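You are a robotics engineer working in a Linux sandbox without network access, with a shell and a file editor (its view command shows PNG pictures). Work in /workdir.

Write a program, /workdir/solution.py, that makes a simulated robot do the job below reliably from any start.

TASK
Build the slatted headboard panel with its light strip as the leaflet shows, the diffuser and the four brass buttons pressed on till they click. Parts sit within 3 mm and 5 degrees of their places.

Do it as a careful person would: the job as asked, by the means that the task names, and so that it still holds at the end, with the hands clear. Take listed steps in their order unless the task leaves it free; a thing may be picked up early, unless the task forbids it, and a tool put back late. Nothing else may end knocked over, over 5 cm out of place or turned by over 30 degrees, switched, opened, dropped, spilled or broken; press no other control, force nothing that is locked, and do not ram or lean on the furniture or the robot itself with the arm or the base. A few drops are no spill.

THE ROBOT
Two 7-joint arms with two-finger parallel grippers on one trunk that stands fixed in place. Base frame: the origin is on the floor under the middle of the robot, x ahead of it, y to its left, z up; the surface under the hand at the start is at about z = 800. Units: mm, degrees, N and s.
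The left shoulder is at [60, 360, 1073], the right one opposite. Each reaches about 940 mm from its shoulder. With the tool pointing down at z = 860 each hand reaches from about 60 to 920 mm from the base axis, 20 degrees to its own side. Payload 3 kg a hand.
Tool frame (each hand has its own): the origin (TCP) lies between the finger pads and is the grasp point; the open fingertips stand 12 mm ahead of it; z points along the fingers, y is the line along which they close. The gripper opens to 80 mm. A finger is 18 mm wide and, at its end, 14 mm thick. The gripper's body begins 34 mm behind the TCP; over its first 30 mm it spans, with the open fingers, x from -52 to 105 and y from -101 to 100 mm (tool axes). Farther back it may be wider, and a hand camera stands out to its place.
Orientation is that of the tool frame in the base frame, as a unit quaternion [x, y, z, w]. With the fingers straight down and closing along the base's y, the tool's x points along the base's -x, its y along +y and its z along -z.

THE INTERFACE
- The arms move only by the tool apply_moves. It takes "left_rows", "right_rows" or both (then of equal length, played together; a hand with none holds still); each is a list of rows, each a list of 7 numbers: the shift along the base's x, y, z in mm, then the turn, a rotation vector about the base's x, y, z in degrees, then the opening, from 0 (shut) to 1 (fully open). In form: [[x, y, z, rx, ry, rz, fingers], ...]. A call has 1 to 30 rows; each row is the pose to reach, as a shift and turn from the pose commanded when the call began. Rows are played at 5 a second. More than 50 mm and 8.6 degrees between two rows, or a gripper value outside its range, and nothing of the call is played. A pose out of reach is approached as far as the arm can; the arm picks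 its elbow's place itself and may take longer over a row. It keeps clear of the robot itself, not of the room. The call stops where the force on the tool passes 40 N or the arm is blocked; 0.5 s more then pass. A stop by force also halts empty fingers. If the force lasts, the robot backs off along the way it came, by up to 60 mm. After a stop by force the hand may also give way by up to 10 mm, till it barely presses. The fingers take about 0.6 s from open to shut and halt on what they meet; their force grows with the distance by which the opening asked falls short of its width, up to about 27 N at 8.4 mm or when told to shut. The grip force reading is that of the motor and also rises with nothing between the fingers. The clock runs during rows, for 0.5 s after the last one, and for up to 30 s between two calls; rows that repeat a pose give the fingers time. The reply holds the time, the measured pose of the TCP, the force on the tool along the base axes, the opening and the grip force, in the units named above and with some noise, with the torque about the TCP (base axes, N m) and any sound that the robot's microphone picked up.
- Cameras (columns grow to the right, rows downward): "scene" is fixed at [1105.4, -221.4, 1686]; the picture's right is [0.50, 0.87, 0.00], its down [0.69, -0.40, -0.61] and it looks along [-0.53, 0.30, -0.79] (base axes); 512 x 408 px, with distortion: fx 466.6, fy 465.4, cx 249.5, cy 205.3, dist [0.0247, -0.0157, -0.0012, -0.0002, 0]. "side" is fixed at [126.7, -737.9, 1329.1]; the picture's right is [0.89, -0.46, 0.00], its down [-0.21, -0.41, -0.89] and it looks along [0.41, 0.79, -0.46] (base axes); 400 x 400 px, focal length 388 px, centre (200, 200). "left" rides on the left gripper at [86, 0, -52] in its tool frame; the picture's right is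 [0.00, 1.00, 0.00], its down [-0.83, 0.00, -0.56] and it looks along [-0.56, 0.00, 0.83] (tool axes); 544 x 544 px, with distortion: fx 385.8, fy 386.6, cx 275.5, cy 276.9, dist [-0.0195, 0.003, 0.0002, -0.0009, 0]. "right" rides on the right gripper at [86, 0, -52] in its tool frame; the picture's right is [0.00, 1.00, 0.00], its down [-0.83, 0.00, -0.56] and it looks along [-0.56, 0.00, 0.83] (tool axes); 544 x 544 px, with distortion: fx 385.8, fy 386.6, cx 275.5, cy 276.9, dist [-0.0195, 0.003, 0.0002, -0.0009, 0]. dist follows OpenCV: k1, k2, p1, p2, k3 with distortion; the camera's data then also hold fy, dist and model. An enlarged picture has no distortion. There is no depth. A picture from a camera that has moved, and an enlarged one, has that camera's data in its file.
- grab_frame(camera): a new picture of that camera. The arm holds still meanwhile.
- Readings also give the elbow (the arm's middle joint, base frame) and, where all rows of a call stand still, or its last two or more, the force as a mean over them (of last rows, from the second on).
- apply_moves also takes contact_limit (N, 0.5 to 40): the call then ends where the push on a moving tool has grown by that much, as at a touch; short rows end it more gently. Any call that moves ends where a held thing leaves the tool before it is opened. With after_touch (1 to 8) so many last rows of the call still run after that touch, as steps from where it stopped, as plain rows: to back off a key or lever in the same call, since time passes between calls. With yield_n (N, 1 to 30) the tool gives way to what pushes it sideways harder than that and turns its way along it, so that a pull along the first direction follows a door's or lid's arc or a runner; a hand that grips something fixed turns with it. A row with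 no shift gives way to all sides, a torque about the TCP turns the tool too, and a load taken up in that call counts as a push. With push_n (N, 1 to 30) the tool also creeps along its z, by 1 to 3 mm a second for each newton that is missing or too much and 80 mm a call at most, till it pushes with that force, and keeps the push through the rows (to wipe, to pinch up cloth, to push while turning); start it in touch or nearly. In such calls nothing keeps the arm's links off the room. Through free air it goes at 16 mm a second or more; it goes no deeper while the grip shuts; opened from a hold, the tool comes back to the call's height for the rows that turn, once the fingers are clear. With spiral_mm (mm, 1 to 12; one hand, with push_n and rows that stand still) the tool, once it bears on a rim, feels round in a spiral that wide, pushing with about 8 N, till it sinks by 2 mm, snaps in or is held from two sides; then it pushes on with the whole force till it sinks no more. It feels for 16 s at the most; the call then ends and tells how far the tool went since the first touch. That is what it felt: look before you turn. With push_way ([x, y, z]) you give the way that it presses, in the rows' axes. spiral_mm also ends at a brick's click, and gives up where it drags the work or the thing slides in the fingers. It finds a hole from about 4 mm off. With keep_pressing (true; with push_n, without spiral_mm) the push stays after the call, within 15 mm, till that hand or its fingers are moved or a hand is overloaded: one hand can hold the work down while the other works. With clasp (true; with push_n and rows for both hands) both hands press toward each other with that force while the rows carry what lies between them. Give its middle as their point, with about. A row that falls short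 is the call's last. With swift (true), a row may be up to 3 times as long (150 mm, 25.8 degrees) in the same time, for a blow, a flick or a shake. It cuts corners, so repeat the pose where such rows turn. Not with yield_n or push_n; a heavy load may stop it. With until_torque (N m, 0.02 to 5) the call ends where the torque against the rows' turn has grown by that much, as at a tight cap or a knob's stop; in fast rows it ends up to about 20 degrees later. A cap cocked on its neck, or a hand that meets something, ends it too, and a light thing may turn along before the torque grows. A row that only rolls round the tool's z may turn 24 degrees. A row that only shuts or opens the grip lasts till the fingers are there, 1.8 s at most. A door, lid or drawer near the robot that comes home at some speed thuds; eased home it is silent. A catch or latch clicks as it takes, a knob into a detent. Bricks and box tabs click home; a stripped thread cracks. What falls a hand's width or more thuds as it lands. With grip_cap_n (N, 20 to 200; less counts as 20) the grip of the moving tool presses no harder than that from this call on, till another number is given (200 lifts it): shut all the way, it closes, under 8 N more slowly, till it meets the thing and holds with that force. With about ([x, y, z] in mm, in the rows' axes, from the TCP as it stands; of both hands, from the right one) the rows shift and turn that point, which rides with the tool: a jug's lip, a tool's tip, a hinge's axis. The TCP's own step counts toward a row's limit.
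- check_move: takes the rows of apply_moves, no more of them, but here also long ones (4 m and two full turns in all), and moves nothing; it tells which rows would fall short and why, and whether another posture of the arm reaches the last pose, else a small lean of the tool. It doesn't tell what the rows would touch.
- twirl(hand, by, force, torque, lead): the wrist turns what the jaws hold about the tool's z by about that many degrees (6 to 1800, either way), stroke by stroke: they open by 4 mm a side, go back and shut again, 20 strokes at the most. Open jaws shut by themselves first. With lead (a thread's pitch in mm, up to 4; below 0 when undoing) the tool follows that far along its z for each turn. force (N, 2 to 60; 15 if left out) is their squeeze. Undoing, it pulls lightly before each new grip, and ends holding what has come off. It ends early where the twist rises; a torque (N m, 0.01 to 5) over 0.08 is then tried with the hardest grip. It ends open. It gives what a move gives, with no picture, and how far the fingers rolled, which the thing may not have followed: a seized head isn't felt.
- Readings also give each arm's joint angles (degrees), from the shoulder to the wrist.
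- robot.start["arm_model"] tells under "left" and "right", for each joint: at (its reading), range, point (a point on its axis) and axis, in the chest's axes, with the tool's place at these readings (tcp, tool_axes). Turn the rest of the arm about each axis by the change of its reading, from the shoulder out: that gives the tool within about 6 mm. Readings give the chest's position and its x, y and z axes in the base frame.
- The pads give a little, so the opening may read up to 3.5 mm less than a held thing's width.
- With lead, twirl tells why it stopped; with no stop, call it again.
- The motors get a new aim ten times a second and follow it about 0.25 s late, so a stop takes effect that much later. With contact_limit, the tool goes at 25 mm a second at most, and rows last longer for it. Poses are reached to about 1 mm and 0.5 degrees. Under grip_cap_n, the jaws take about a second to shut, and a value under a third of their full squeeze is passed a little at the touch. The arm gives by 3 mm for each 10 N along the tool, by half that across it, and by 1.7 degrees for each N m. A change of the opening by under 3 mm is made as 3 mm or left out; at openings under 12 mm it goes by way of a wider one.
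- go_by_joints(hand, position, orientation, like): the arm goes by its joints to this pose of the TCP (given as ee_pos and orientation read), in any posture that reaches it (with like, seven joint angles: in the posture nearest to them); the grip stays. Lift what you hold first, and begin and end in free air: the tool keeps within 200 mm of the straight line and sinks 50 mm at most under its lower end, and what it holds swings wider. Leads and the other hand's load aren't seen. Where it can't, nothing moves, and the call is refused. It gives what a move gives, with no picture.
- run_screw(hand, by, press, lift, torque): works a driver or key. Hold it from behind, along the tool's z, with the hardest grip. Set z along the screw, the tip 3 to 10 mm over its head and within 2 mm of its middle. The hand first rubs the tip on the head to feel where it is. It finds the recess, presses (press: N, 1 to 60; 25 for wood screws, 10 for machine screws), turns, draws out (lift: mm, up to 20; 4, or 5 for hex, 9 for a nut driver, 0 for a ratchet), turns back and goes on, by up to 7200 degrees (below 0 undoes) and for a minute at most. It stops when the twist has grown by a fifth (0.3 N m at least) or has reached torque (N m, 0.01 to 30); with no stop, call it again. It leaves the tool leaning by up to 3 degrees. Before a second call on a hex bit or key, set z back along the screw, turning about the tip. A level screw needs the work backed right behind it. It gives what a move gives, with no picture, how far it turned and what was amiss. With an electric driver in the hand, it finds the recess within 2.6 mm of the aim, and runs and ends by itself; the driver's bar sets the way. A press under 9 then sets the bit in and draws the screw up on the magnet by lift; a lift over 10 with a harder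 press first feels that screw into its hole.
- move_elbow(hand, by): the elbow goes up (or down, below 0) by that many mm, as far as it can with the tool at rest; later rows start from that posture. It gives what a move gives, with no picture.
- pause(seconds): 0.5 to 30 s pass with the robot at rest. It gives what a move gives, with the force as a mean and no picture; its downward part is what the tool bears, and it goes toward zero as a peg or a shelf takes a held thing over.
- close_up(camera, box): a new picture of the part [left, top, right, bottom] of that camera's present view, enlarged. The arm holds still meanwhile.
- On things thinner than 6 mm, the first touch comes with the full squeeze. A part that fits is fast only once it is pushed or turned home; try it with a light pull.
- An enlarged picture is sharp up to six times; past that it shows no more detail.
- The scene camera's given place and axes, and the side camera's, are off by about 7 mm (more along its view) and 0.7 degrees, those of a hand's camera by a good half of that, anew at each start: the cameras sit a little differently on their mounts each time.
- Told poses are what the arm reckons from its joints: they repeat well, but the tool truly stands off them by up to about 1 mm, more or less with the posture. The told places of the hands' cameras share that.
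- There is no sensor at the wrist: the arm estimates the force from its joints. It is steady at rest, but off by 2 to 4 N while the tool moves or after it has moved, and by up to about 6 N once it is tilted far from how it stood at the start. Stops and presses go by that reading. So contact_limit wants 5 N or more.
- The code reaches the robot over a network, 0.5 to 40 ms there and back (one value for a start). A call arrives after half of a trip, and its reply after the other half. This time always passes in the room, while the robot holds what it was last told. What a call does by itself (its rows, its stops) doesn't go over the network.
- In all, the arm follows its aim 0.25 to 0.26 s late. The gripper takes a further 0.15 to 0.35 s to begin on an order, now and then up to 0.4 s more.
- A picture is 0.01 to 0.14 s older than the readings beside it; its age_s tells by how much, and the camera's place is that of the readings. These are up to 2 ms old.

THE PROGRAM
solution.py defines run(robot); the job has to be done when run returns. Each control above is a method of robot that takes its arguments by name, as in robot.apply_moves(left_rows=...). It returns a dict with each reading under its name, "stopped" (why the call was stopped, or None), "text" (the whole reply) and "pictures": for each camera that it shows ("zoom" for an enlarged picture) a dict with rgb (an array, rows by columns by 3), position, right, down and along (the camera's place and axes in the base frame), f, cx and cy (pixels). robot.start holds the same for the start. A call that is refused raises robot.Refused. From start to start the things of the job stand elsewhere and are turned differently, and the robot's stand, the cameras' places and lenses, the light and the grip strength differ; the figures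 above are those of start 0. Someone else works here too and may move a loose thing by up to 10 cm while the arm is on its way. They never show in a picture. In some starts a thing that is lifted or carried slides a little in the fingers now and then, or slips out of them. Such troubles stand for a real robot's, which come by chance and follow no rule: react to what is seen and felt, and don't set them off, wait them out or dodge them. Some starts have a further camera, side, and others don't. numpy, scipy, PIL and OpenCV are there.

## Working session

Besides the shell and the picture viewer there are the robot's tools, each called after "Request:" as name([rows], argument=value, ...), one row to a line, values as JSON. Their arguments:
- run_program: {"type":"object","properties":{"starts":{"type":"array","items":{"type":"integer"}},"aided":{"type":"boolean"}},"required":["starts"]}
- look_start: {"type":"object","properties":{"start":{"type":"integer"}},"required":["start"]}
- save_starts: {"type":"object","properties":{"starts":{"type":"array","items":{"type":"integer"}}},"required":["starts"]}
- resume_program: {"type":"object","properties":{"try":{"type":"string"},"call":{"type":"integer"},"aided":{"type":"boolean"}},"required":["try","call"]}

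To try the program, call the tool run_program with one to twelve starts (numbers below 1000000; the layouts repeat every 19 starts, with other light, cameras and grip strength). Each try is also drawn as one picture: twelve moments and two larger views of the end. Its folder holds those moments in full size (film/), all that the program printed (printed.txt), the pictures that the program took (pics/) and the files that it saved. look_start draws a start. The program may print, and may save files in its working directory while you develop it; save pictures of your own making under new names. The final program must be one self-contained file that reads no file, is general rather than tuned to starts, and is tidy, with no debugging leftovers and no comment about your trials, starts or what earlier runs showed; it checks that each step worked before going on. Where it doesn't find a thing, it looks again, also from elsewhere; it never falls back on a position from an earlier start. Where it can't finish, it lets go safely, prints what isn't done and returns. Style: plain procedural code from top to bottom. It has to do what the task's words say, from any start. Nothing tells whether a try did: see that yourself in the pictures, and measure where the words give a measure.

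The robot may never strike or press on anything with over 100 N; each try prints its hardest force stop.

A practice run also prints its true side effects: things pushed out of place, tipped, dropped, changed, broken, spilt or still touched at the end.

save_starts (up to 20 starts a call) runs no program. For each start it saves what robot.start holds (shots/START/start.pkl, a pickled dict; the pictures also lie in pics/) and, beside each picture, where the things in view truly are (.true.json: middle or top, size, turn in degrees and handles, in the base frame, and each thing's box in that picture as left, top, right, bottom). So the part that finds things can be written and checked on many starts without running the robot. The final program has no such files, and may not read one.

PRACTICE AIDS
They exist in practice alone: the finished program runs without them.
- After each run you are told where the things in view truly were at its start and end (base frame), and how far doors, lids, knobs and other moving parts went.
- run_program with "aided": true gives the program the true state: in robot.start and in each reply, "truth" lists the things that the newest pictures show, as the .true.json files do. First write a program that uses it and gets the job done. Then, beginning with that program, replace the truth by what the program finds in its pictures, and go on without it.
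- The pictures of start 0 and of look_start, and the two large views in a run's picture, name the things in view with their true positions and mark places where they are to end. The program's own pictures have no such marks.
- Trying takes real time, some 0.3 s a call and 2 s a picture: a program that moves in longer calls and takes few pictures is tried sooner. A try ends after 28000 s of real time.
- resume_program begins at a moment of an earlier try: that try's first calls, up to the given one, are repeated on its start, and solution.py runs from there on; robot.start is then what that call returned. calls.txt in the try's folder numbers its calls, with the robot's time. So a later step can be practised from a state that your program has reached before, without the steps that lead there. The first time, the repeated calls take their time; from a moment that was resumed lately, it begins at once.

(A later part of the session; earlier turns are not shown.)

```bash
cd /workdir; cat src/d_panel.py src/e_find.py src/f_buttons.py
```

```text
# ---------------------------------------------------------------- the panel and the cameras' mounts

def spot_panel(view, middle):
    """The panel is the dark rectangle with a bright rim. Returns its rough pose, or None."""
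    step, half = 3.0, 420
    image, _, seen = top_view(view, middle, half, step)
    light = np.log(image.mean(2) + 8)
    best_score, best_pose = 0.25, None
    for yaw in range(-90, 90, 3):
        spin = cv2.getRotationMatrix2D((half / step, half / step), -yaw, 1)
        turned, shown = (cv2.warpAffine(layer.astype(np.float32), spin, seen.shape) for layer in (light, seen))
        inner = cv2.blur(turned, (96, 66))
        rough = np.sqrt(np.maximum(cv2.blur(turned ** 2, (96, 66)) - inner ** 2, 0))
        long_rim, short_rim = cv2.blur(turned, (100, 3)), cv2.blur(turned, (3, 70))
        rims = [np.roll(long_rim, way * 37, 0) for way in (-1, 1)] + [np.roll(short_rim, way * 52, 1) for way in (-1, 1)]
        score = (0.5 * np.min(rims, 0) + 0.5 * np.mean(rims, 0) - inner - rough) * (cv2.blur(shown, (104, 74)) > 0.9)
        row, column = np.unravel_index(score.argmax(), score.shape)
        if score.max() > best_score:
            best_score = score.max()
            best_pose = shift(*middle) @ turn(z=yaw) @ shift(row * step - half, column * step - half)
    return best_pose


def calibrate(hand, views, panel):
    """Finds how the hand's camera sits on its mount, and the panel's pose as this hand reckons it."""
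    poses = [fit_pose([view], 'panel', panel, (6, 6, 4, 0.4, 0.4, 0.8)) for view in views]
    good = [support([view], 'panel', pose)[0].sum() > 60 for view, pose in zip(views, poses)]
    views, poses = ([item for item, keep in zip(items, good) if keep] for items in (views, poses))
    if len(views) < 3:
        return None
    spread = np.array([6, 6, 6, 0.6, 0.6, 0.6, 20, 20, 5, 0.02, 0.02, 3] + [0.3, 0.3, 0.3, 0.04, 0.04, 0.04] * len(views))
    values = np.zeros(len(spread))

    def relative(values, index):
        eye = views[index]['told'] @ twist(values[:6] + values[12 + 6 * index:18 + 6 * index])
        return inverse(eye) @ panel @ twist(values[6:12])

    for reach in (1.5, 1.5, 1):
        traces = [trace_edges(view, 'panel', pose, reach) for view, pose in zip(views, poses)]
        offset, weight = np.hstack([nearest_crests(trace, reach) for trace in traces])

        def misses(values):
            return np.hstack([((pixels(trace['view'], apply(relative(values, index), trace['points']))
                                - trace['spots']) * trace['normal']).sum(1) for index, trace in enumerate(traces)]) - offset

        for noise in (5, 1.5, 0.5, 0.4):
            miss = misses(values)
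            slopes = np.stack([(misses(values + 0.01 * step) - miss) / 0.01 for step in np.eye(len(values))], 1)
            trust = weight / (noise ** 2 + miss ** 2) / 2
            values -= np.linalg.solve((slopes.T * trust) @ slopes + np.diag(spread ** -2.0),
                                      slopes.T @ (trust * miss) + values / spread ** 2)
        poses = [view['eye'] @ relative(values, index) for index, view in enumerate(views)]
    STATE['mount'][hand] = twist(values[:6])
    for view in views:
        view['eye'] = view['told'] @ STATE['mount'][hand]
    STATE['dbg'] = values, miss, weight  #DBG
    return panel @ twist(values[6:12])


# ---------------------------------------------------------------- the bench as a relief map

CELL = 2.0
MAP_CORNER = np.array([-500.0, -900.0])
MAP_CELLS = (550, 900)
TALL_THINGS = 330.0  # the hands keep out of the far side of the bench, from this x on


def make_thing(kind, pose):
    return {'kind': kind, 'pose': pose, 'placed': False}


def skin(boxes, step):
    """Points all over the faces of these boxes."""
    points = []
    for low, high in boxes:
        axes = [np.linspace(a, b, int(np.ceil((b - a) / step)) + 1) for a, b in zip(low, high)]
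        points += [lattice(*[axis[[0, -1]] if i == flat else axis for i, axis in enumerate(axes)]) for flat in range(3)]
    return np.vstack(points)


def cells(points):
    index = np.rint((points[..., :2] - MAP_CORNER) / CELL).astype(int)
    return tuple(np.clip(index[..., axis], 0, MAP_CELLS[axis] - 1) for axis in (0, 1))


def relief(things):
    """The height of the highest surface in each cell."""
    heights = np.full(MAP_CELLS, TABLE_LEVEL, np.float32)
    for thing in things:
        for low, high in SHAPES[thing['kind']]['boxes']:
            corners = apply(thing['pose'], lattice(*zip(low, high)))
            for face in ((0, 1, 3, 2), (4, 5, 7, 6), (0, 1, 5, 4), (2, 3, 7, 6), (0, 2, 6, 4), (1, 3, 7, 5)):
                raise_face(heights, corners[list(face)])
    return heights


def raise_face(heights, corners):
    normal = np.cross(corners[1] - corners[0], corners[3] - corners[0])
    if abs(normal[2]) < 0.2 * length(normal):
        return
    rows, columns = cells(corners)
    window = heights[rows.min():rows.max() + 1, columns.min():columns.max() + 1]
    inside = np.zeros(window.shape, np.uint8)
    cv2.fillConvexPoly(inside, np.stack([columns - columns.min(), rows - rows.min()], 1).astype(np.int32), 1)
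    x, y = (np.indices(window.shape).T + [rows.min(), columns.min()]).T * CELL + (MAP_CORNER - corners[0, :2])[:, None, None]
    level = np.minimum(corners[0, 2] - (normal[0] * x + normal[1] * y) / normal[2], corners[:, 2].max())
    np.maximum(window, np.where(inside, level, TABLE_LEVEL), out=window)


def stance(kind, pose):
    """The part's frame rolled in quarter turns till z points up, and the part's size along those axes."""
    quarter = int(np.argmax([(pose @ turn(x=90 * count))[2, 2] for count in range(4)]))
    size = SHAPES[kind]['size']
    return pose @ turn(x=90 * quarter), size[[0, 2, 1]] if quarter % 2 else size


LEANS = lattice(range(-30, 31, 3), range(-24, 25))
LEAN_TURNS = Rotation.from_euler('xy', LEANS, degrees=True).as_matrix()


def resting_pose(heights, frame, size):
    """How a bar of this size would come to lie, with the place and heading of the frame."""
    flat = shift(*frame[:2, 3]) @ turn(z=heading(frame[:, 0]))
    sole = lattice(np.linspace(-0.49, 0.49, 41), [-0.42, 0, 0.42], [-0.5]) * size
    floor = heights[cells(apply(flat, sole))]
    if np.ptp(floor) < 0.5:
        return shift(z=floor.max() + size[2] / 2) @ flat
    soles = apply(flat, sole @ LEAN_TURNS.transpose(0, 2, 1))
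    levels = (heights[cells(soles)] - soles[..., 2]).max(1)
    best = np.argmin(levels + 0.02 * abs(LEANS).sum(1))
    return shift(z=levels[best]) @ flat @ turn(y=LEANS[best, 1]) @ turn(x=LEANS[best, 0])


# ---------------------------------------------------------------- finding the parts
# A shade is (brightness, redness, yellowness) in logarithms, relative to the work board.

SHADES = {
    'table': ((-0.1, 0.20, 0.15), (0.55, 0.04, 0.04)),
    'board': ((-0.2, 0.0, 0.0), (0.70, 0.04, 0.04)),
    'panel': ((-1.05, 0.11, 0.04), (0.20, 0.06, 0.06)),
    'batten': ((-0.68, 0.12, 0.06), (0.30, 0.05, 0.05)),
    'channel': ((-0.1, 0.12, 0.05), (0.45, 0.055, 0.055)),
    'strip': ((0.48, 0.09, 0.12), (0.32, 0.12, 0.30)),
    'diffuser': ((0.55, 0.04, 0.02), (0.30, 0.07, 0.07)),
    'oak slat': ((-0.1, 0.34, 0.46), (0.45, 0.08, 0.10)),
    'walnut slat': ((-0.55, 0.29, 0.15), (0.35, 0.09, 0.08)),
    'rail': ((-0.1, 0.34, 0.46), (0.45, 0.08, 0.10)),
}
BAR_FAMILIES = (('rail', 'batten'), ('oak slat', 'walnut slat', 'channel', 'diffuser'), ('strip',))


def colours_at(views, points, others=()):
    """The colours of the points, once for each view that shows them."""
    return [sample(view['image'], project(view, points)[None])[0][in_sight(view, points, others)] for view in views]


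def board_colour(views):
    return np.median(np.vstack(colours_at(views, lattice([-122, -128, -134], range(-100, 101, 10), [BOARD_LEVEL]))), 0)


def shade_of(view, colours):
    red, green, blue = np.moveaxis(np.log((np.maximum(colours, 0) + 3) / (STATE['tint'][view['hand']] + 3)), -1, 0)
    return np.stack([(red + green + blue) / 3, red - green, green - blue], -1)


def likeness(shades, name):
    mean, spread = SHADES[name]
    return (1 / (1 + (((shades - mean) / spread) ** 2).sum(-1) ** 2 / 16)).astype(np.float32)


def off_board(points):
    return (abs(points[..., :2] - [-40, 0]) - [170, 450]).max(-1)


def on_bench(points, margin=0):
    return (points[..., 0] > -235) & (points[..., 0] < TALL_THINGS - margin) & (abs(points[..., 1]) < 620)


def foreground(view, middle, half, others):
    """How unlike the bare floor each point around the middle looks, the points, and which are in sight."""
    image, points, seen = top_view(view, (*middle[:2], 0), half, CELL, others)
    shades = shade_of(view, cv2.blur(image, (2, 2)))
    on_board = off_board(ground_point(view, points, BOARD_LEVEL))
    on_panel = (abs(points[..., :2]) - [105, 150]).max(-1)
    bare = np.max([likeness(shades, 'table') * (on_board > -5), likeness(shades, 'board') * (on_board < 5),
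                   likeness(shades, 'panel') * (on_panel < 5)], 0)
    return ((1 - bare) * seen * on_bench(points)).astype(np.float32), points, seen


def spot_bars(view, odd, points, size, heights):
    """Rough poses of the patches of this size in a foreground map."""
    centre, long, wide = (len(odd) - 1) / 2, int(size[0] / CELL), int(size[1] / CELL)
    best, best_yaw = np.zeros(odd.shape), np.zeros(odd.shape)
    for yaw in np.arange(0, 180, 480 / size[0]):
        spin = cv2.getRotationMatrix2D((centre, centre), -yaw, 1)
        turned = cv2.warpAffine(odd, spin, odd.shape)
        inner, flank, cap = (cv2.blur(turned, kernel) for kernel in ((wide, long), (3, long), (wide, 6)))
        flanks = np.roll(flank, wide // 2 + 7, 1) + np.roll(flank, -wide // 2 - 7, 1)
        caps = np.roll(cap, long // 2 + 7, 0) + np.roll(cap, -long // 2 - 7, 0)
        score = cv2.warpAffine(inner - 0.3 * flanks - 0.2 * caps, spin, odd.shape, flags=cv2.WARP_INVERSE_MAP | 1)
        best_yaw[score > best] = yaw
        best = np.maximum(best, score)
    poses, tips = [], [(-size[0] / 2, 0, 0), (size[0] / 2, 0, 0)]
    while best.max() > 0.35 and len(poses) < 12:
        peak = np.unravel_index(best.argmax(), best.shape)
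        flat = shift(*points[peak]) @ turn(z=best_yaw[peak])
        local = abs(apply(inverse(flat), points))
        best[(local[..., 0] < 0.6 * size[0]) & (local[..., 1] < 0.5 * size[1] + 8)] = 0
        ends = apply(flat, tips)
        for _ in range(3):
            pose = resting_pose(heights, shift(*ends.mean(0)) @ turn(z=heading(ends[1] - ends[0])), size)
            ends = ground_point(view, ends, apply(pose, tips)[:, 2:])
        poses.append(pose)
    return poses


def colour_match(views, kind, pose, others=()):
    """How well (0 to 1) the upper face has this kind's colour."""
    frame, size = stance(kind, pose)
    across = 0.36 if kind == 'strip' else 0.15
    points = apply(frame, lattice(np.linspace(-0.46, 0.46, 25), [-across, across], [0.5]) * size)
    match = np.hstack([likeness(shade_of(view, colours), kind) for view, colours in zip(views, colours_at(views, points, others))])
    return match.mean() if len(match) > 5 else 0.0


def fit_resting(views, kind, pose, heights, others=()):
    """Fits a bar that lies on the side that it lies on in this pose: across, lengthwise, then all over."""
    for give in ((0, 3.5, 0, 0, 0, 2), (12, 0, 0, 0, 0, 0), (1, 1.2, 0.5, 0.5, 0.2, 0.6)):
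        frame, size = stance(kind, pose)
        pose = resting_pose(heights, frame, size) @ inverse(frame) @ pose
        frame = stance(kind, pose)[0]
        if tilt_of(frame) > 0.5 and give[1]:
            give = np.add(give, (0, 0, 1, 3, 0.7, 0))
        spread = abs(np.kron(np.eye(2), (inverse(pose) @ frame)[:3, :3])) @ give
        pose = search_pose(views, kind, pose, spread, others)
    return polish_pose(views, kind, pose, spread, others)


def fit_bar(views, kind, rough, heights, others=()):
    """Tries the bar on each of its sides, and free of the floor where that fits poorly."""
    frame = stance(kind, rough)[0]
    best, best_merit = rough, 0.0
    for roll in (0, 90, -90, 180, 0):
        for yaw in (0, 180) if kind == 'rail' else (0,):
            pose = fit_resting(views, kind, frame @ turn(z=yaw) @ turn(x=roll), heights, others)
            merit = clarity(views, kind, pose, others) - 0.03 * (roll != 0) - 0.03 * (roll == 180)
            if merit > best_merit:
                best, best_merit = pose, merit
        if not 0.25 < best_merit < 0.82:
            return best
        frame = stance(kind, best)[0]
    if best_merit < 0.62:
        pose = fit_pose(views, kind, best, (4, 4, 4, 8, 3, 2), others)
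        if clarity(views, kind, pose, others) > best_merit + 0.18:
            return pose
    return best


def overlap(a, b):
    """The share of a's axis that runs through b."""
    axis = apply(inverse(b['pose']) @ a['pose'], lattice(np.linspace(-0.45, 0.45, 15), [0], [0]) * SHAPES[a['kind']]['size'])
    return (abs(axis) < SHAPES[b['kind']]['size'] / 2 + [0, 4, 2]).all(1).mean()


def find_bars(views, kinds, middle, half, known=()):
    """The bars of these kinds that the views show around the middle, apart from the known things."""
    heights, others, guesses = relief([*STATE['fixed'], *known]), [*STATE['screens'], *known], []
    for view in views:
        odd, points, _ = foreground(view, middle, half, others)
        for family in BAR_FAMILIES:
            wanted = [kind for kind in family if kind in kinds]
            for pose in spot_bars(view, odd, points, SHAPES[wanted[-1]]['size'], heights) if wanted else ():
                for guess in (make_thing(kind, pose) for kind in wanted):
                    explained = any(other['clarity'] > 0.8 and overlap(guess, other) > 0.6 for other in guesses)
                    if not explained and colour_match([view], guess['kind'], pose) > 0.4:
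                        guess['pose'] = fit_bar(views, guess['kind'], pose, heights, others)
                        guess['colour'] = colour_match(views, guess['kind'], guess['pose'], others)
                        guess['clarity'] = clarity(views, guess['kind'], guess['pose'], others) * min(guess['colour'] + 0.3, 1)
                        guesses.append(guess)
    STATE['dbg'] = guesses  #DBG
    found = []
    for guess in sorted(guesses, key=lambda guess: -guess['clarity'] - 0.2 * guess['colour']):
        if guess['clarity'] > 0.45 and guess['colour'] > 0.5 and not any(overlap(guess, other) > 0.3 for other in [*found, *known]):
            found.append(guess)
    return found


def brass(shades):
    return (np.clip((shades[..., 2] - 0.45) / 0.2, 0, 1) * (shades[..., 1] > 0.1)).astype(np.float32)


def brass_view(view):
    """The view with its colours weighed so that brass stands out and its glints don't."""
    image = (shade_of(view, view['image']) * [20, 30, 100]).astype(np.float32)
    return {**view, 'image': image, 'faint': 3 + 2 * np.median(length(np.diff(image, axis=1)))}


def spot_buttons(view, middle, half, others):
    """Points on the lines of sight to round, brass-coloured patches."""
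    image, points, seen = top_view(view, (*middle[:2], BOARD_LEVEL), half, 1.0, others)
    match = brass(shade_of(view, image)) * seen * on_bench(points, 60)
    radius = length(lattice(*[range(-18, 19)] * 2)).reshape(37, 37)
    disc, ring = radius < 8.5, (radius > 14) & (radius < 18)
    score = cv2.filter2D(match, -1, (disc / disc.sum() - ring / ring.sum()).astype(np.float32))
    spots = []
    while score.max() > 0.4 and len(spots) < 8:
        spots.append(points[np.unravel_index(score.argmax(), score.shape)])
        score[length(points - spots[-1]) < 15] = 0
    return spots


def fit_button(views, place, others=()):
    """Tries the button standing, lying, leaning and upside down. Returns the best pose."""
    leans = [(0, 0), (180, 0)] + [(lean, yaw) for lean in (45, 90, 135) for yaw in range(0, 360, 45)]
    best, best_merit = shift(*place), -np.inf
    for lean, yaw in leans:
        pose = shift(*place) @ turn(z=yaw) @ turn(y=lean)
        pose = search_pose(views, 'button', pose, (2, 2, 2, 0, 0, 0), others)
        give = 1 if lean % 180 == 0 else 15
        pose = polish_pose(views, 'button', pose, (2, 2, 2, give, give, 0), others, (3, 2, 1.2, 0.8))
        merit = (support(views, 'button', pose, others)[0] - 0.55).sum() + 2 * (lean == 0)
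        if merit > best_merit:
            best, best_merit = pose, merit
    return best


def find_buttons(views, middle, half, known=()):
    """The buttons that the views show around the middle, apart from the known things."""
    heights, others = relief([*STATE['fixed'], *known]), [*STATE['screens'], *known]
    tinted, found = [brass_view(view) for view in views], []
    for view in views:
        for spot in spot_buttons(view, middle, half, others):
            for _ in range(2):
                spot = ground_point(view, spot, heights[cells(spot)] + 8)
            if any(length(spot - other['pose'][:3, 3]) < 10 for other in found):
                continue
            button = make_thing('button', fit_button(tinted, spot, others))
            values = support(tinted, 'button', button['pose'], others)[0]
            button['clarity'] = values.sum() / (len(values) + 3)
            core = button['pose'][:3, 3] + lattice(*[(-4, 0, 4)] * 3)
            shades = np.vstack([shade_of(view, colours) for view, colours in zip(views, colours_at(views, core, others))])
            button['colour'] = brass(shades).sum() / (len(shades) + 1)
            if button['clarity'] > 0.5 and button['colour'] > 0.6 and all(apart(button['pose'], other['pose'])[0] > 10 for other in found):
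                found.append(button)
    return found
```

```bash
cd /workdir; cat src/g_arm.py src/h_survey.py
```

```text
# ---------------------------------------------------------------- moving the arms

DOWN = turn(y=180)
CAMERA_PLACE = np.array([86.0, 0.0, -52.0])
CAMERA_ANGLE = 34.2
FINGER_POINTS = skin(finger_boxes(0)[:3], 3)
BODY_POINTS = np.vstack([
    skin([box(-21, 21, -101, 101, -46, -34), box(-52, -28, -18, 18, -60, -46), box(70, 106, -16, 16, -66, -42)], 7),
    skin([box(-32, 32, -103, 103, -110, -56), box(0, 110, -16, 16, -95, -66)], 14),
    *[circle(0, 0, z, 56, 20)[:, :3] for z in range(-280, -119, 20)]])
WRIST_POINTS = np.vstack([circle(0, 0, z, np.sqrt(62 ** 2 - z ** 2))[:, :3] for z in (-60, -45, -25, 0, 30)])


def reading(hand, name):
    return STATE['reply'][f'{hand}_{name}']


def tool_pose(hand):
    pose = shift(*reading(hand, 'ee_pos'))
    pose[:3, :3] = Rotation.from_quat(reading(hand, 'orientation')).as_matrix()
    return STATE['frame'][hand] @ pose


def in_base(hand, pose):
    return inverse(STATE['frame'][hand]) @ pose


def from_shoulder(hand, point):
    return point - apply(STATE['frame'][hand], [60, 360 * SIDE[hand], 1073])


def lean_and_yaw(hand, tool):
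    """The tool's lean from straight down, its yaw as the wrist has to take it, and the wrist's middle yaw."""
    axis = np.cross([0, 0, -1], tool[:3, 2])
    lean = axis / max(length(axis), 1e-9) * np.degrees(np.arctan2(length(axis), -tool[2, 2]))
    middle = heading(from_shoulder(hand, tool[:3, 3] - 207 * tool[:3, 2])) - 45 * SIDE[hand]
    yaw = heading((turn(*-lean) @ tool @ DOWN)[:, 0])
    return lean, middle + (yaw - middle + 180) % 360 - 180, middle


def wrist_and_forearm(hand, tool):
    """Roughly where the wrist lies from the shoulder, and how the forearm points, with the elbow up."""
    approach = tool[:3, 2]
    forearm = flange = from_shoulder(hand, tool[:3, 3] - 207 * approach)
    for _ in range(3):
        outward = forearm - (forearm @ approach) * approach
        wrist = flange - 88 * outward / length(outward)
        span = length(wrist)
        up = np.array([0, 0, 1]) - wrist[2] * wrist / span ** 2
        bend = np.arccos(np.clip((span ** 2 + 393 ** 2 - 327 ** 2) / (2 * span * 393), -1, 1)) + np.radians(12)
        forearm = np.cos(bend) * wrist / span - np.sin(bend) * up / length(up)
    return wrist, forearm


def reach(hand, tool):
    """Roughly by how many mm the pose lies inside what the arm reaches."""
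    wrist, forearm = wrist_and_forearm(hand, tool)
    _, yaw, middle = lean_and_yaw(hand, tool)
    return min(length(wrist) - 213, 715 - length(wrist), 3 * (160 - abs(yaw - middle)),
               3 * np.degrees(np.arccos(forearm @ tool[:3, 2])))


def between(hand, start, waypoints, step=45.0):
    """The poses of the rows that lead through these waypoints."""
    poses = []
    for goal in waypoints:
        (lean_a, yaw_a, _), (lean_b, yaw_b, _) = lean_and_yaw(hand, start), lean_and_yaw(hand, goal)
        swing = abs(yaw_b - yaw_a) + length(lean_b - lean_a)
        count = int(np.ceil(max(apart(start, goal)[0] / step, swing / 8, 0.01)))
        for share in np.arange(1, count + 1) / count:
            poses.append(shift(*(start + share * (goal - start))[:3, 3]) @ turn(*(lean_a + share * (lean_b - lean_a)))
                         @ turn(z=yaw_a + share * (yaw_b - yaw_a)) @ DOWN)
        start = goal
    return poses


def play(hand, poses, **options):
    """Sends one call of rows, and counts the clicks heard."""
    start = in_base(hand, STATE['aim'][hand])
    rows = [[*(pose - start)[:3, 3], *turn_vector(pose @ inverse(start)), STATE['opening'][hand] / 80]
            for pose in (in_base(hand, pose) for pose in poses)]
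    STATE['reply'] = STATE['robot'].apply_moves(**{f'{hand}_rows': np.array(rows).tolist()}, **options)
    STATE['aim'][hand] = poses[-1]
    STATE['clicks'] += any(line.startswith('heard') and ('snap' in line or 'click' in line)
                           for line in STATE['reply']['text'].splitlines())
    dbg_reply(hand, options)  #DBG


def move(hand, waypoints, step=45.0, **options):
    """Moves along straight lines. Returns whether the hand got to the end."""
    poses = between(hand, STATE['aim'][hand], waypoints, step)
    poses.append(poses[-1])
    for first in range(0, len(poses), 30):
        play(hand, poses[first:first + 30], **options)
        aim, stopped = STATE['aim'][hand], STATE['reply']['stopped']
        if not stopped and not options and max(apart(tool_pose(hand), aim)) > 1.2:
            play(hand, [aim] * 3)
        distance, angle = apart(tool_pose(hand), aim)
        if stopped or distance > 4 or angle > 3:
            if not options: dbg('SHORT', hand, aim[:3, 3].round(), distance, angle, stopped, reading(hand, 'joint angles'), reach(hand, aim))  #DBG
            STATE['aim'][hand] = tool_pose(hand)
            return False
        if not options:
            miss = inverse(aim) @ tool_pose(hand)
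            STATE['aim'][hand] = aim @ twist((1 if distance > 1.5 else 0.4) * np.r_[miss[:3, 3], turn_vector(miss)])
    return True


def set_fingers(hand, opening):
    STATE['opening'][hand] = opening
    play(hand, [STATE['aim'][hand]] * 2)


def obstacles(without=()):
    """Relief maps of everything on the bench: one for the fingers, and a wider one for the rest of the hand."""
    parts = [part for part in STATE['parts'] if not any(part is other for other in without)]
    heights = np.maximum(relief(STATE['fixed'] + STATE['screens'][:1] + parts), STATE['clutter'])
    return cv2.dilate(heights, np.ones((3, 3))), cv2.dilate(heights, np.ones((7, 7)))


def overhang_gap(points):
    """How far the points stay from the drill's nose, less a margin."""
    gaps = [np.inf]
    for drill in STATE['screens'][1:]:
        x, y, z = apply(inverse(drill['pose']), points).T
        gaps += [np.max([np.hypot(x, y) - radius, foot - z, z - top], 0).min() for _, _, radius, foot, top in SHAPES['drill']['posts']]
    return min(gaps) - 12


def clearance(maps, hand, tool, gap, load=()):
    """How far the fingers, the hand, the wrist and the points of the load stay from what is on the bench."""
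    finger = FINGER_POINTS + [0, gap / 2, 0]
    fingers = apply(tool, np.vstack([finger, finger * [1, -1, 1]]))
    wrist = wrist_and_forearm(hand, tool)[0] - from_shoulder(hand, np.zeros(3))
    rest = np.vstack([apply(tool, np.vstack([BODY_POINTS, *load])), wrist + WRIST_POINTS])
    above = min((points[:, 2] - heights[cells(points)]).min() for points, heights in zip((fingers, rest), maps))
    return min(above, overhang_gap(np.vstack([fingers[::5], rest])))


def raised(pose, level):
    return shift(z=max(level - pose[2, 3], 0)) @ pose


def route(hand, goal, part):
    """The waypoints of the lowest way to the goal that is clear and in reach, or None."""
    start, maps, gap = STATE['aim'][hand], obstacles([part]), max(STATE['opening'][hand], reading(hand, 'finger_gap'))
    load = [apply(part['hold'], skin(SHAPES[part['kind']]['boxes'], 8))] if part else []
    wanted = min(18, *(clearance(maps, hand, pose, gap, load) - 1 for pose in (start, goal)))
    best, best_fault = None, 10 * max(wanted, 3)
    for back_out, detour, come_in in ((0, 0, 0), (0, -90, 0), (0, 70, 0), (-80, 0, 0), (0, 0, -80), (-80, 0, -80), (0, -180, 0)):
        leave, arrive = shift(x=back_out) @ start, shift(x=come_in) @ goal
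        for level in (-100, 70, 100, 140, 200, 260, 330):
            a, b = raised(leave, level), raised(arrive, level)
            straight = between(hand, a, [b], 20)
            ways = [leave, a] + [shift(x=detour) @ straight[len(straight) // 2]] * (detour != 0) + [b, arrive, goal]
            ways = [way for way, last in zip(ways, [start] + ways) if max(apart(way, last)) > 1e-3] or [goal]
            poses = between(hand, start, ways, 20)
            fault = shortfall = max(0, *(3 - reach(hand, pose) for pose in poses))
            for pose in poses:
                if fault < best_fault:
                    fault = max(fault, shortfall + 10 * (wanted - clearance(maps, hand, pose, gap, load)))
            if fault == 0:
                return ways
            if fault < best_fault:
                best, best_fault = ways, fault
    dbg('POOR ROUTE', hand, best_fault, start[:3, 3].round(), goal[:3, 3].round())  #DBG
    return best


def unwind(hand, part):
    """Brings the shoulder's joints back to their middle where the arm has wound itself round them."""
    joints, tool = reading(hand, 'joint angles'), STATE['aim'][hand]
    if abs(joints[2]) < 55:
        return
    ways = route(hand, raised(shift(x=min(0, 20 - tool[0, 3])) @ tool, 130), part)
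    if ways and move(hand, ways):
        pose = in_base(hand, STATE['aim'][hand])
        like = [-SIDE[hand] * heading(from_shoulder(hand, tool[:3, 3])), 10, 0, joints[3], 0, joints[5], joints[6]]
        with suppress(STATE['robot'].Refused):
            STATE['reply'] = STATE['robot'].go_by_joints(hand=hand, position=pose[:3, 3].tolist(), like=[float(angle) for angle in like],
                                                         orientation=Rotation.from_matrix(pose[:3, :3]).as_quat().tolist())
        dbg('UNWIND', hand, joints, reading(hand, 'joint angles'), apart(tool_pose(hand), STATE['aim'][hand]))  #DBG
        STATE['aim'][hand] = tool_pose(hand)


def travel(hand, goal, part=None):
    """Takes the hand, and the part in it, to the goal. Returns whether it got there."""
    for _ in range(2):
        unwind(hand, part)
        ways = route(hand, goal, part)
        if ways and move(hand, ways):
            return True
        if not ways or STATE['reply']['stopped']:
            break
    return False


def park(hand):
    """Takes the hand out of the way, to its own side."""
    goal = STATE['frame'][hand] @ shift(330, 640 * SIDE[hand], 1180) @ turn(z=20 * SIDE[hand]) @ DOWN
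    if apart(STATE['aim'][hand], goal)[0] > 20 and not travel(hand, goal):
        move(hand, [raised(STATE['aim'][hand], goal[2, 3]), goal])


def take_turn(hand):
    """Only one hand works over the bench at a time."""
    park(other_hand(hand))
    STATE['hand'] = hand


def other_hand(hand):
    return HANDS[hand == HANDS[0]]


# ---------------------------------------------------------------- looking

def snap(hand):
    STATE['reply'] = {**STATE['reply'], **STATE['robot'].grab_frame(camera=hand)}
    return make_view(hand, STATE['reply']['pictures'][hand], tool_pose(hand), reading(hand, 'finger_gap'))


def view_pose(point, distance, yaw, tilt):
    """The tool's pose for a look at the point, which then lies a little above the picture's middle."""
    attitude = turn(z=yaw) @ turn(y=CAMERA_ANGLE - tilt - 6) @ DOWN
    sight = apply(turn(z=yaw) @ turn(y=-tilt), [0, 0, -1])
    return shift(*(point - distance * sight - apply(attitude, CAMERA_PLACE))) @ attitude


def find_viewpoint(hand, point, distance, yaw, tilt, maps):
    """The pose nearest to the wanted look that is clear, in reach and not screened."""
    changes = lattice((0, 40, 90), (0, -20, 20, -40, 40, -70, 70), (0, -10, 10, -20, 20, -32))
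    for farther, swing, nod in changes[np.argsort(abs(changes) @ [0.3, 0.7, 1], kind='stable')]:
        tool = view_pose(point, distance + farther, yaw + swing, tilt + nod)
        screened = any(behind(np.array([point]), apply(tool, CAMERA_PLACE), screen['pose'], SHAPES[screen['kind']]['boxes'], 4)[0]
                       for screen in STATE['screens'] if point[2] < 100)
        if not screened and reach(hand, tool) > 25 and clearance(maps, hand, tool, 80) > 25:
            return tool
    return None


def look(hand, point, looks):
    """Pictures of the point; each look is (distance, swing from the arm's own direction, tilt)."""
    take_turn(hand)
    STATE['opening'][hand] = 80
    views, maps, point = [], obstacles(), np.array(point, float)
    goals = [find_viewpoint(hand, point, distance, heading(from_shoulder(hand, point)) + swing, tilt, maps)
             for distance, swing, tilt in looks]
    goals = [goal for goal in goals if goal is not None]
    while goals:
        yaw = lean_and_yaw(hand, STATE['aim'][hand])[1]
        if travel(hand, goals.pop(int(np.argmin([abs(lean_and_yaw(hand, goal)[1] - yaw) for goal in goals])))):
            views.append(snap(hand))
    return views


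def looking_hand(point):
    """The hand that is at work, unless the point lies much better for the other one."""
    spans = {hand: length(from_shoulder(hand, point)[:2]) for hand in HANDS}
    hand = STATE['hand']
    return hand if spans[hand] < max(800, spans[other_hand(hand)]) else other_hand(hand)


# ---------------------------------------------------------------- getting to know the bench

WANTED = {'batten': 2, 'channel': 1, 'strip': 1, 'diffuser': 1, 'oak slat': 4, 'walnut slat': 2, 'rail': 2, 'button': 4}
ZONES = ((20, 350), (10, -340), (-90, 0))
FAR_ZONES = ((-110, 470), (170, 430), (-110, -480), (140, -450), (90, 120), (90, -120), (-130, 200), (-130, -200))


def change_frame(hand, panel):
    """From now on this hand's poses are given in the frame of the panel."""
    STATE['frame'][hand] = inverse(panel) @ STATE['frame'][hand]
    STATE['aim'][hand] = inverse(panel) @ STATE['aim'][hand]


def find_panel():
    """Looks for the panel from high above. Returns the view that shows it, or None."""
    for hand, y in (('left', 80), ('right', -80), ('left', 300), ('right', -300)):
        take_turn(hand)
        middle = np.array([530, y, 800 - TABLE_LEVEL])
        move(hand, [view_pose(middle, 500, 0, 8)])
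        view = snap(hand)
        panel = spot_panel(view, middle)
        if panel is not None:
            panel = fit_pose([view], 'panel', panel, (4, 4, 0, 0, 0, 2))
            if clarity([view], 'panel', panel) > 0.4:
                for each in HANDS:
                    change_frame(each, panel)
                return {**view, **{key: inverse(panel) @ view[key] for key in ('told', 'eye', 'tool')}}
    return None


def measure_screen(views, screen, spread):
    pose = search_pose(views, screen['kind'], screen['pose'], spread)
    screen['pose'] = fit_pose(views, screen['kind'], pose, np.divide(spread, 3))
    dbg(screen['kind'], screen['pose'][:3, 3])  #DBG


def calibrate_hand(hand):
    for distance in (330, 370):
        views = look(hand, (0, 0, 0), [(distance, -65, 25), (distance, 0, 38), (distance, 65, 25)])
        across = np.cross([0, 0, 1], from_shoulder(hand, np.zeros(3)))
        for way in (-90, 90):
            views += look(hand, way * across / length(across), [(distance + 60, 0, 5)])
        panel = calibrate(hand, views, np.eye(4))
        if panel is not None:
            dbg('calibrated', hand, len(views), STATE['dbg'][0][:12], np.median(abs(STATE['dbg'][1])))  #DBG
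            STATE['tint'][hand] = board_colour([{**view, **{key: inverse(panel) @ view[key] for key in ('eye', 'tool')}} for view in views])
            change_frame(hand, panel)
            return True
    return False


def note_clutter(views, middle, half):
    """Whatever else lies beside the board counts as an obstacle, about as high as it is wide."""
    maps = [foreground(view, middle, half, STATE['screens'] + STATE['parts']) for view in views]
    points, seen = maps[0][1], np.sum([seen for _, _, seen in maps], 0)
    odd = (np.sum([odd > 0.7 for odd, _, _ in maps], 0) >= np.maximum(seen, 1)) & (off_board(points) > 4)
    odd = cv2.morphologyEx(odd.astype(np.uint8), cv2.MORPH_OPEN, np.ones((6, 6)))
    odd = cv2.morphologyEx(odd, cv2.MORPH_CLOSE, np.ones((6, 6)))
    count, labels = cv2.connectedComponents(odd)
    radius = cv2.distanceTransform(odd, cv2.DIST_L2, 3) * CELL
    for label in range(1, count):
        STATE['clutter'][cells(points[labels == label])] = TABLE_LEVEL + min(2.4 * radius[labels == label].max(), 90)


def note_part(part):
    """Adds a part to those known; of each kind only the likeliest are kept."""
    size = SHAPES[part['kind']]['size'] / 2 + 16
    around = apply(part['pose'], lattice(*[np.arange(-half, half, 1.3) for half in size[:2]], [0]))
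    STATE['clutter'][cells(around[around[:, 0] < TALL_THINGS])] = TABLE_LEVEL
    STATE['parts'].append(part)
    same = sorted(parts_of(part['kind']), key=lambda other: -other['clarity'] - other['placed'])
    for extra in same[WANTED[part['kind']]:]:
        forget(extra)


def forget(part):
    STATE['parts'] = [other for other in STATE['parts'] if other is not part]


def parts_of(kind):
    return [part for part in STATE['parts'] if part['kind'] == kind]


def find_parts(views, kinds, middle, half, known):
    bars = find_bars(views, kinds, middle, half, known)
    return bars + (find_buttons(views, middle, half, [*known, *bars]) if 'button' in kinds else [])


def scan(middle, kinds, distance=450):
    """Looks over a zone of the bench and notes the parts of these kinds. Returns the views."""
    middle = np.array([*middle, BOARD_LEVEL], float)
    hand = min(HANDS, key=lambda hand: length(from_shoulder(hand, middle)) - 150 * (hand == STATE['hand']))
    views = look(hand, middle, [(distance, -35, 16), (distance, 35, 16)])
    sure = [part for part in STATE['parts'] if part['placed'] or part['clarity'] > 0.7 or part['kind'] not in kinds]
    for part in find_parts(views, kinds, middle, 0.62 * distance, sure):
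        rivals = [other for other in STATE['parts'] if overlap(part, other) > 0.3]
        if all(other['clarity'] < part['clarity'] for other in rivals):
            for other in rivals:
                forget(other)
            note_part(part)
    dbg_parts('scan')  #DBG
    return views


def survey():
    """Finds the panel, calibrates both hands on it and takes stock of the parts. Returns whether that worked."""
    for hand in HANDS:
        move(hand, [raised(STATE['aim'][hand], 1200)])
    view = find_panel()
    if view is None:
        return False
    STATE['fixed'] = [make_thing('panel', np.eye(4)), make_thing('jig', np.eye(4))]
    STATE['clutter'][int((TALL_THINGS - MAP_CORNER[0]) / CELL):] = 400
    STATE['screens'] = leaflet, drill = [make_thing('leaflet', shift(158, 0, TABLE_LEVEL)),
                                         make_thing('drill', shift(180, 380, 180) @ turn(y=90))]
    measure_screen([view], leaflet, (15, 20, 0, 0, 0, 3))
    for hand, zone in zip(HANDS, ZONES):
        if not calibrate_hand(hand):
            return False
        if hand == 'left':
            measure_screen(look(hand, apply(drill['pose'], [0, 0, 60]), [(300, -35, 30), (300, 35, 30)]), drill, (4, 15, 20, 2, 0, 0))
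        views = scan(zone, WANTED)
        if views:
            note_clutter(views, np.add(zone, (80, 0)), 260)
    measure_screen(scan(ZONES[2], WANTED), leaflet, (6, 9, 0, 0, 0, 1.5))
    return True


def inspect(part):
    """Takes a close look at a loose part and renews what is known of it. Returns whether it is still about there."""
    kind, place = part['kind'], part['pose'][:3, 3]
    size = SHAPES[kind]['size'][0]
    distance = max(1.15 * size + 60, 170)
    for _ in range(2):
        views = look(looking_hand(place), place, [(distance, -35, 26), (distance, 35, 26)])
        others = [other for other in STATE['parts'] if other is not part and (other['placed'] or other['kind'] != kind)]
        found = find_parts(views, [kind], place, size / 2 + 100, others)
        if not found:
            break
        nearest = min(found, key=lambda other: length(other['pose'][:3, 3] - place) - 150 * other['clarity'])
        for other in STATE['parts']:
            if other is not part and other['kind'] == kind and overlap(nearest, other) > 0.5:
                forget(other)
        part.update(nearest)
        forget(part)
        note_part(part)
        dbg_part('inspect', part)  #DBG
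        if len(views) == 2 and length(part['pose'][:3, 3] - place) < 40:
            return True
        place = part['pose'][:3, 3]
    if not found:
        forget(part)
    return bool(found)


def locate(kind, seat):
    """A loose part of this kind, freshly measured. Searches the whole bench where none is known."""
    zones = [(zone, 450) for zone in ZONES] + [(zone, 320) for zone in FAR_ZONES]
    if kind in STATE['last seen']:
        zones.insert(0, (STATE['last seen'][kind], 320))
    for zone in [None] + zones:
        if zone:
            scan(zone[0], [kind], zone[1])
        loose = [part for part in parts_of(kind) if not part['placed']]
        for part in sorted(loose, key=lambda part: awkwardness(part, seat)):
            STATE['last seen'][kind] = part['pose'][:2, 3]
            if inspect(part):
                return part
    return None


def awkwardness(part, seat):
    """Parts that lie on the panel or are doubtful come last or first as they should."""
    place = part['pose'][:3, 3]
    on_panel = (abs(place[:2]) < [125, 170]).all()
    return length(place - seat[:3, 3]) - 2000 * on_panel + 1000 * (part['clarity'] < 0.6) + 300 * part.get('failures', 0)
```

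```bash
cd /workdir; cat src/i_plan.py src/j_handle.py
```

```text
# ---------------------------------------------------------------- choosing a grasp
# For each kind: how deep the fingers reach down its sides, and how far from its middle toward the
# camera they take it (so that the camera sees an end or a hole); the better choices come first.

GRASPS = {
    'batten': ((17, 13, 9), (18, -18)),
    'channel': ((12, 8), (8, 20, 0, 35, -20)),
    'strip': ((4.5,), (0, 15, 28, -12)),
    'diffuser': ((7,), (8, 18, 30, 0)),
    'oak slat': ((12, 7), (8, 20, 0, 35, 50, -20)),
    'walnut slat': ((12, 7), (8, 20, 0, 35, 50, -20)),
    'rail': ((12,), (40,)),
    'button': ((11, 8), (0,)),
}
PITCHES = (0, 12, -12, 24, 36)
TIPPING_PITCHES = (48, 42, 36, -30, -25, -20)
SPARE_SPOTS = lattice((-165, -100, -30, 40), (0, -120, 120, -230, 230, -300, 300, -370, 370), (0, 90))


def is_upright(kind, pose):
    return tilt_of(pose) < (22 if kind == 'button' else 45)


def grasp_frame(part):
    """The part's frame with z upward and y across the jaws, and its size along those axes."""
    if part['kind'] == 'button':
        axis = part['pose'][:3, 2]
        return shift(*part['pose'][:3, 3]) @ turn(z=heading(axis)), np.array([18, 18, 15 + 3 * length(axis[:2])])
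    return stance(part['kind'], part['pose'])


def grasp_pose(frame, size, yaw, offset, depth, pitch):
    """With a pitch above 0 the camera's side of the hand is raised."""
    tip = 12 * np.cos(np.radians(pitch)) + 9 * abs(np.sin(np.radians(pitch)))
    return frame @ turn(z=yaw) @ shift(pitch / 12 - offset, 0, size[2] / 2 + tip - depth) @ turn(y=pitch) @ DOWN


def grasps(part, depths, offsets, pitches):
    """The grasps that are clear and in reach, the best first."""
    frame, size = grasp_frame(part)
    maps, found = obstacles([part]), []
    any_way_round = part['kind'] == 'button' and abs(part['pose'][2, 2]) > 0.92
    for yaw, offset, depth, pitch in lattice(range(0, 360, 15 if any_way_round else 180), offsets, depths, pitches):
        tool = grasp_pose(frame, size, yaw, offset, depth, pitch)
        for hand in HANDS:
            margin = min(reach(hand, tool), reach(hand, shift(z=45) @ tool))
            if margin < 10 or clearance(maps, hand, shift(z=45) @ tool, 60) < 4:
                continue
            rooms = [(min(clearance(maps, hand, tool, size[1] + play), 2), play) for play in (16, 9, 4)]
            room, play = max(rooms, key=lambda pair: pair[0] + pair[1] / 40)
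            cost = (12 * (2 - room) + (16 - play) / 2 + 2 * offsets.index(offset) + 8 * depths.index(depth)
                    + abs(pitch) / 2 + max(0, 50 - margin) / 4 + 6 * (hand != STATE['hand']))
            if room > 0:
                found.append({'hand': hand, 'tool': tool, 'up': np.array([0, 0, 1]), 'width': size[1], 'play': play,
                              'hold': inverse(tool) @ part['pose'], 'cost': cost})
    return sorted(found, key=lambda grasp: grasp['cost'])


def equal_poses(kind, pose):
    """The poses in which a part looks the same."""
    yaws = {'rail': (0,), 'button': range(0, 360, 15)}.get(kind, (0, 180))
    return [pose @ turn(z=yaw) for yaw in yaws]


def best_goal(hand, hold, goals, width, maps):
    """Of these poses for a held part, the one that suits the arm best, and its cost; None where none will do."""
    best, best_cost, yaw_now = None, np.inf, lean_and_yaw(hand, STATE['aim'][hand])[1]
    for goal in goals:
        tool = goal @ inverse(hold)
        margin = min(reach(hand, tool), reach(hand, shift(z=50) @ tool))
        _, yaw, middle = lean_and_yaw(hand, tool)
        cost = max(0, 50 - margin) / 4 + abs(yaw - middle) / 60 + abs(yaw - yaw_now) / 200
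        if margin >= 10 and cost < best_cost and clearance(maps, hand, tool, width + 4) > -0.5:
            best, best_cost = goal, cost
    return best, best_cost


def seat_maps(part):
    """What is in the way at a part's seat. The fingers just fit between the slats, so these are left out."""
    return obstacles([part] + [other for other in STATE['parts'] if other['placed'] and other['kind'] not in ('batten', 'button')])


def plan_seating(part, seat):
    """The cheapest grasp with which one hand brings the part straight to its seat, or None."""
    kind, maps, best = part['kind'], seat_maps(part), None
    for grasp in grasps(part, *GRASPS[kind], PITCHES):
        if best and grasp['cost'] >= best['cost']:
            break
        cost = grasp['cost'] + best_goal(grasp['hand'], grasp['hold'], equal_poses(kind, seat), grasp['width'], maps)[1]
        if cost < (best['cost'] if best else np.inf):
            best = {**grasp, 'cost': cost}
    return best


def plan_pick(part, seat):
    """The grasp for seating the part, else one for turning it over or for taking it to a better place. May be None."""
    kind, (_, size) = part['kind'], grasp_frame(part)
    depths = (0.62 * size[2], 0.35 * size[2])
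    if is_upright(kind, part['pose']):
        options = [plan_seating(part, seat)]
        if options[0] is None:
            options = grasps(part, depths, (0, 18, -18, 36, -36, 54, -54), PITCHES + (-24, 48))
    elif kind == 'button':
        options = grasps(part, (size[2] - 2, size[2] - 5), (0,), TIPPING_PITCHES + (0,))
        options.sort(key=lambda grasp: grasp['cost'] + 3 * min(tilt_of(turn(y=pitch) @ DOWN @ grasp['hold']) for pitch in (-25, 48)))
    else:
        options = grasps(part, depths, (min(66, size[0] / 2 - 12),), (0, 12)) or grasps(part, depths, (0, 25, -25, 50, -50), PITCHES)
    return options[0] if options else None


def spare_places(part, seat):
    """Level poses on free patches of the board: first those from where the part can be seated, the nearest first."""
    heights, size, second_best = obstacles([part])[1], SHAPES[part['kind']]['size'], []
    around = lattice(np.arange(-size[0] / 2 - 14, size[0] / 2 + 15, 4), np.arange(-size[1] / 2 - 18, size[1] / 2 + 19, 4), [0])
    sole = lattice([-0.45, 0.45], [-1, 1], [0]) * size
    distances = length(SPARE_SPOTS[:, :2] - seat[:2, 3]) + 0.5 * length(SPARE_SPOTS[:, :2] - part['pose'][:2, 3])
    for x, y, yaw in SPARE_SPOTS[np.argsort(distances)]:
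        place = shift(x, y, BOARD_LEVEL + size[2] / 2) @ turn(z=yaw)
        if heights[cells(apply(place, around))].max() < BOARD_LEVEL + 1 and off_board(apply(place, sole)).max() < -8:
            for pose in (place, place @ turn(z=180))[:1 + (part['kind'] == 'rail')]:
                kept, part['pose'] = part['pose'], pose
                plan = plan_seating(part, seat)
                part['pose'] = kept
                if plan and plan['cost'] < 25:
                    yield pose
                else:
                    second_best.append(pose)
    yield from second_best


def resting_goals(part, place):
    """Groups of poses in which the held part could be set down at this place, the better groups first.

    A bar keeps the side up that is up in the hand. A button is tipped as far toward standing as the hand can.
    """
    kind, in_hand = part['kind'], DOWN @ part['hold']
    if kind != 'button':
        frame, size = stance(kind, in_hand)
        level = shift(*place[:2, 3], BOARD_LEVEL + size[2] / 2) @ turn(z=heading(place[:, 0]))
        return [[pose @ inverse(frame) @ in_hand for pose in equal_poses(kind, level)]]
    attitudes = sorted((turn(y=pitch) @ shift(*-in_hand[:3, 3]) @ in_hand for pitch in TIPPING_PITCHES + PITCHES), key=tilt_of)
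    return [[shift(*place[:2, 3], BOARD_LEVEL + 12) @ turn(z=yaw) @ attitude for yaw in range(0, 360, 30)] for attitude in attitudes[:3]]


# ---------------------------------------------------------------- picking and setting down

def edge_views(kind, views):
    return [brass_view(view) for view in views] if kind == 'button' else views


def neighbours(part):
    return STATE['fixed'][:1] + STATE['screens'] + [other for other in STATE['parts'] if other is not part]


def hold_spread(part, hold, slide, nod, slack):
    """A spread for a part in the jaws, in its own axes: it can slide and nod between the pads, and little else."""
    across = abs(hold[1, :3])
    spread = np.r_[slide * (1 - across) + slack * across, nod * across + slack * (1 - across)]
    return spread * (1, 1, 1, 1, 1, part['kind'] != 'button')


def is_held(hand, part):
    return 'width' in part and part['width'] - 4 < reading(hand, 'finger_gap') < part['width'] + 2.5


def back_off(hand, distance=40, way=(0, 0, 1)):
    move(hand, [shift(*np.multiply(way, distance)) @ STATE['aim'][hand]])


def let_go(hand, part, play, way=(0, 0, 1)):
    set_fingers(hand, part['width'] + play)
    back_off(hand, 40, way)


def take(part, grasp):
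    """Checks from close by that the part is still where it was, and grips it. Returns whether that worked."""
    hand, kind, up = grasp['hand'], part['kind'], grasp['up']
    views, others = edge_views(kind, [snap(hand)]), neighbours(part)
    rise = abs(up @ part['pose'][:3, :3])
    give = np.r_[1.5 - 1.1 * rise, (0.4 + 0.3 * rise) * (kind != 'button')]
    pose = fit_pose(views, kind, part['pose'], give, others)
    values = support(views, kind, pose, others)[0]
    dbg('pick', kind, hand, 'cost', grasp['cost'], 'play', grasp['play'], 'hold', grasp['hold'][:3, 3], 'pitch', tilt_of(DOWN @ grasp['hold']), 'fix', (inverse(part['pose']) @ pose)[:3, 3], apart(pose, part['pose'])[1], 'support', values.mean(), len(values))  #DBG
    if values.sum() < 0.5 * len(values) + 2:
        return False
    part['pose'], tool = pose, pose @ inverse(grasp['hold'])
    STATE['opening'][hand] = grasp['width'] + grasp['play']
    move(hand, [shift(*20 * up) @ tool])
    if move(hand, [tool], 5, contact_limit=10) or apart(tool_pose(hand), tool)[0] < 2:
        hold = inverse(tool_pose(hand)) @ pose
        hold[1, 3] = 0
        set_fingers(hand, 0)
        dbg('  gap', reading(hand, 'finger_gap'))  #DBG
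        if is_held(hand, grasp):
            part.update(hold=hold, width=grasp['width'])
            return True
        set_fingers(hand, grasp['width'] + grasp['play'])
    back_off(hand, 40, up)
    return False


def pick(part, grasp):
    """Lifts a part off the bench. Returns whether it is in the hand."""
    hand = grasp['hand']
    take_turn(hand)
    STATE['opening'][hand] = 60
    if not (travel(hand, shift(z=38) @ grasp['tool']) and take(part, grasp)):
        return False
    move(hand, [shift(z=12) @ STATE['aim'][hand], shift(z=45) @ STATE['aim'][hand]], 12)
    return still_held(hand, part)


def still_held(hand, part):
    """Keeps track of a carried part. One that has slipped out is looked for under the hand."""
    part['pose'] = tool_pose(hand) @ part['hold']
    if is_held(hand, part):
        return True
    dbg('LOST', part['kind'], part['pose'][:3, 3], reading(hand, 'finger_gap'))  #DBG
    let_go(hand, part, 20)
    del part['width']
    forget(part)
    STATE['last seen'][part['kind']] = part['pose'][:2, 3]
    scan(part['pose'][:2, 3], [part['kind']], 320)
    return False


def measure_hold(hand, part):
    """Looks how the part sits in the fingers. Returns the view, or None where it can't be made out."""
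    kind, view = part['kind'], snap(hand)
    views, part['pose'] = edge_views(kind, [view]), view['tool'] @ part['hold']
    pose, best = None, 0.55
    for slide, nod in ((1.2, 1), (5, 5), (9, 10)):
        trial = search_pose(views, kind, part['pose'], hold_spread(part, part['hold'], slide, nod, 0.3))
        trial = fit_pose(views, kind, trial, hold_spread(part, part['hold'], 1.2, 1, 0.4))
        values = support(views, kind, trial)[0]
        merit = values.sum() / (len(values) + 2) if kind == 'button' else clarity(views, kind, trial)
        if merit > best:
            pose, best = trial, merit + 0.05
        if best > 0.85:
            break
    dbg_hover(view, part, pose)  #DBG
    if pose is None:
        dbg('  hold not seen', merit)  #DBG
        return None
    dbg('  hold change', (inverse(part['pose']) @ pose)[:3, 3], turn_vector(inverse(part['pose']) @ pose), 'merit', best - 0.05, slide)  #DBG
    part['pose'], part['hold'] = pose, inverse(view['tool']) @ pose
    return view


def carry(hand, part, goal):
    """Brings the held part to this pose in free air. Returns whether it is there."""
    arrived = travel(hand, goal @ inverse(part['hold']), part)
    return still_held(hand, part) and arrived


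def height_over(hand, part, goal):
    part['pose'] = tool_pose(hand) @ part['hold']
    return part['pose'][2, 3] - goal[2, 3]


def lower(hand, part, goal, force=9):
    """Lowers the held part till it bears. Returns how high above the goal it stays."""
    move(hand, [shift(z=-1.5) @ goal @ inverse(part['hold'])], 2.5, contact_limit=force)
    dbg('  lowered', (tool_pose(hand) @ part['hold'] - goal)[:3, 3], reading(hand, 'force'), bool(STATE['reply']['stopped']))  #DBG
    return height_over(hand, part, goal)


def set_down(hand, part, goal):
    """Sets the held part down on the board. Returns whether it got there."""
    if not carry(hand, part, shift(z=35) @ goal):
        return False
    if part['kind'] != 'button':
        measure_hold(hand, part)
    move(hand, [shift(z=8) @ goal @ inverse(part['hold'])], 15)
    lower(hand, part, goal, 7)
    let_go(hand, part, 12)
    del part['width']
    return True


def put_aside(hand, part, seat):
    """Sets the held part down on a free patch of the board, or else right under the hand."""
    maps = obstacles([part])
    for place in islice(spare_places(part, seat), 12):
        goals = (best_goal(hand, part['hold'], group, part['width'] + 8, maps)[0] for group in resting_goals(part, place))
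        goal = next((goal for goal in goals if goal is not None), None)
        if goal is not None: dbg('aside', part['kind'], goal[:3, 3], tilt_of(goal))  #DBG
        if goal is not None and (set_down(hand, part, goal) or not is_held(hand, part)):
            return
    dbg('NO SPARE PLACE')  #DBG
    move(hand, [shift(z=TABLE_LEVEL - part['pose'][2, 3]) @ STATE['aim'][hand]], 4, contact_limit=7)
    part['pose'] = tool_pose(hand) @ part['hold']
    let_go(hand, part, 12)
    del part['width']


def hand_over(giver, part):
    """Passes a bar to the other hand, which takes it a quarter turn further round. Returns whether that worked."""
    taker, kind, in_hand = other_hand(giver), part['kind'], DOWN @ part['hold']
    meeting = shift(*apply(STATE['frame'][giver], [440, 0, 0])[:2], 140)
    sides = {hand: meeting @ turn(x=-45 * SIDE[hand]) for hand in HANDS}
    roll, size = inverse(stance(kind, in_hand)[0]) @ in_hand, stance(kind, in_hand)[1][[0, 2, 1]]
    up = sides[taker][:3, 2]
    goal = max((sides[giver] @ turn(z=yaw) @ roll for yaw in (0, 180)), key=lambda pose: pose[:3, 2] @ up)
    if not carry(giver, part, goal) or measure_hold(giver, part) is None:
        return False
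    given = apply(inverse(meeting), STATE['aim'][giver][:3, 3])[0]
    tool = grasp_pose(sides[taker], size, 180 * (given < 0), 108 - abs(given), min(12, 0.45 * size[2]), 0)
    tool = part['pose'] @ inverse(goal) @ tool
    grasp = {'hand': taker, 'up': up, 'width': size[1], 'play': 18, 'hold': inverse(tool) @ part['pose'], 'cost': 0}
    STATE['opening'][taker], given_part = 60, dict(part)
    passed = travel(taker, shift(*200 * up) @ tool) and move(taker, [shift(*38 * up) @ tool], 25) and take(part, grasp)
    if passed:
        let_go(giver, given_part, 18, sides[giver][:3, 2])
    keeper, idle = (taker, giver) if passed else (giver, taker)
    back_off(idle, 160, sides[idle][:3, 2])
    take_turn(keeper)
    return still_held(keeper, part) and passed
```

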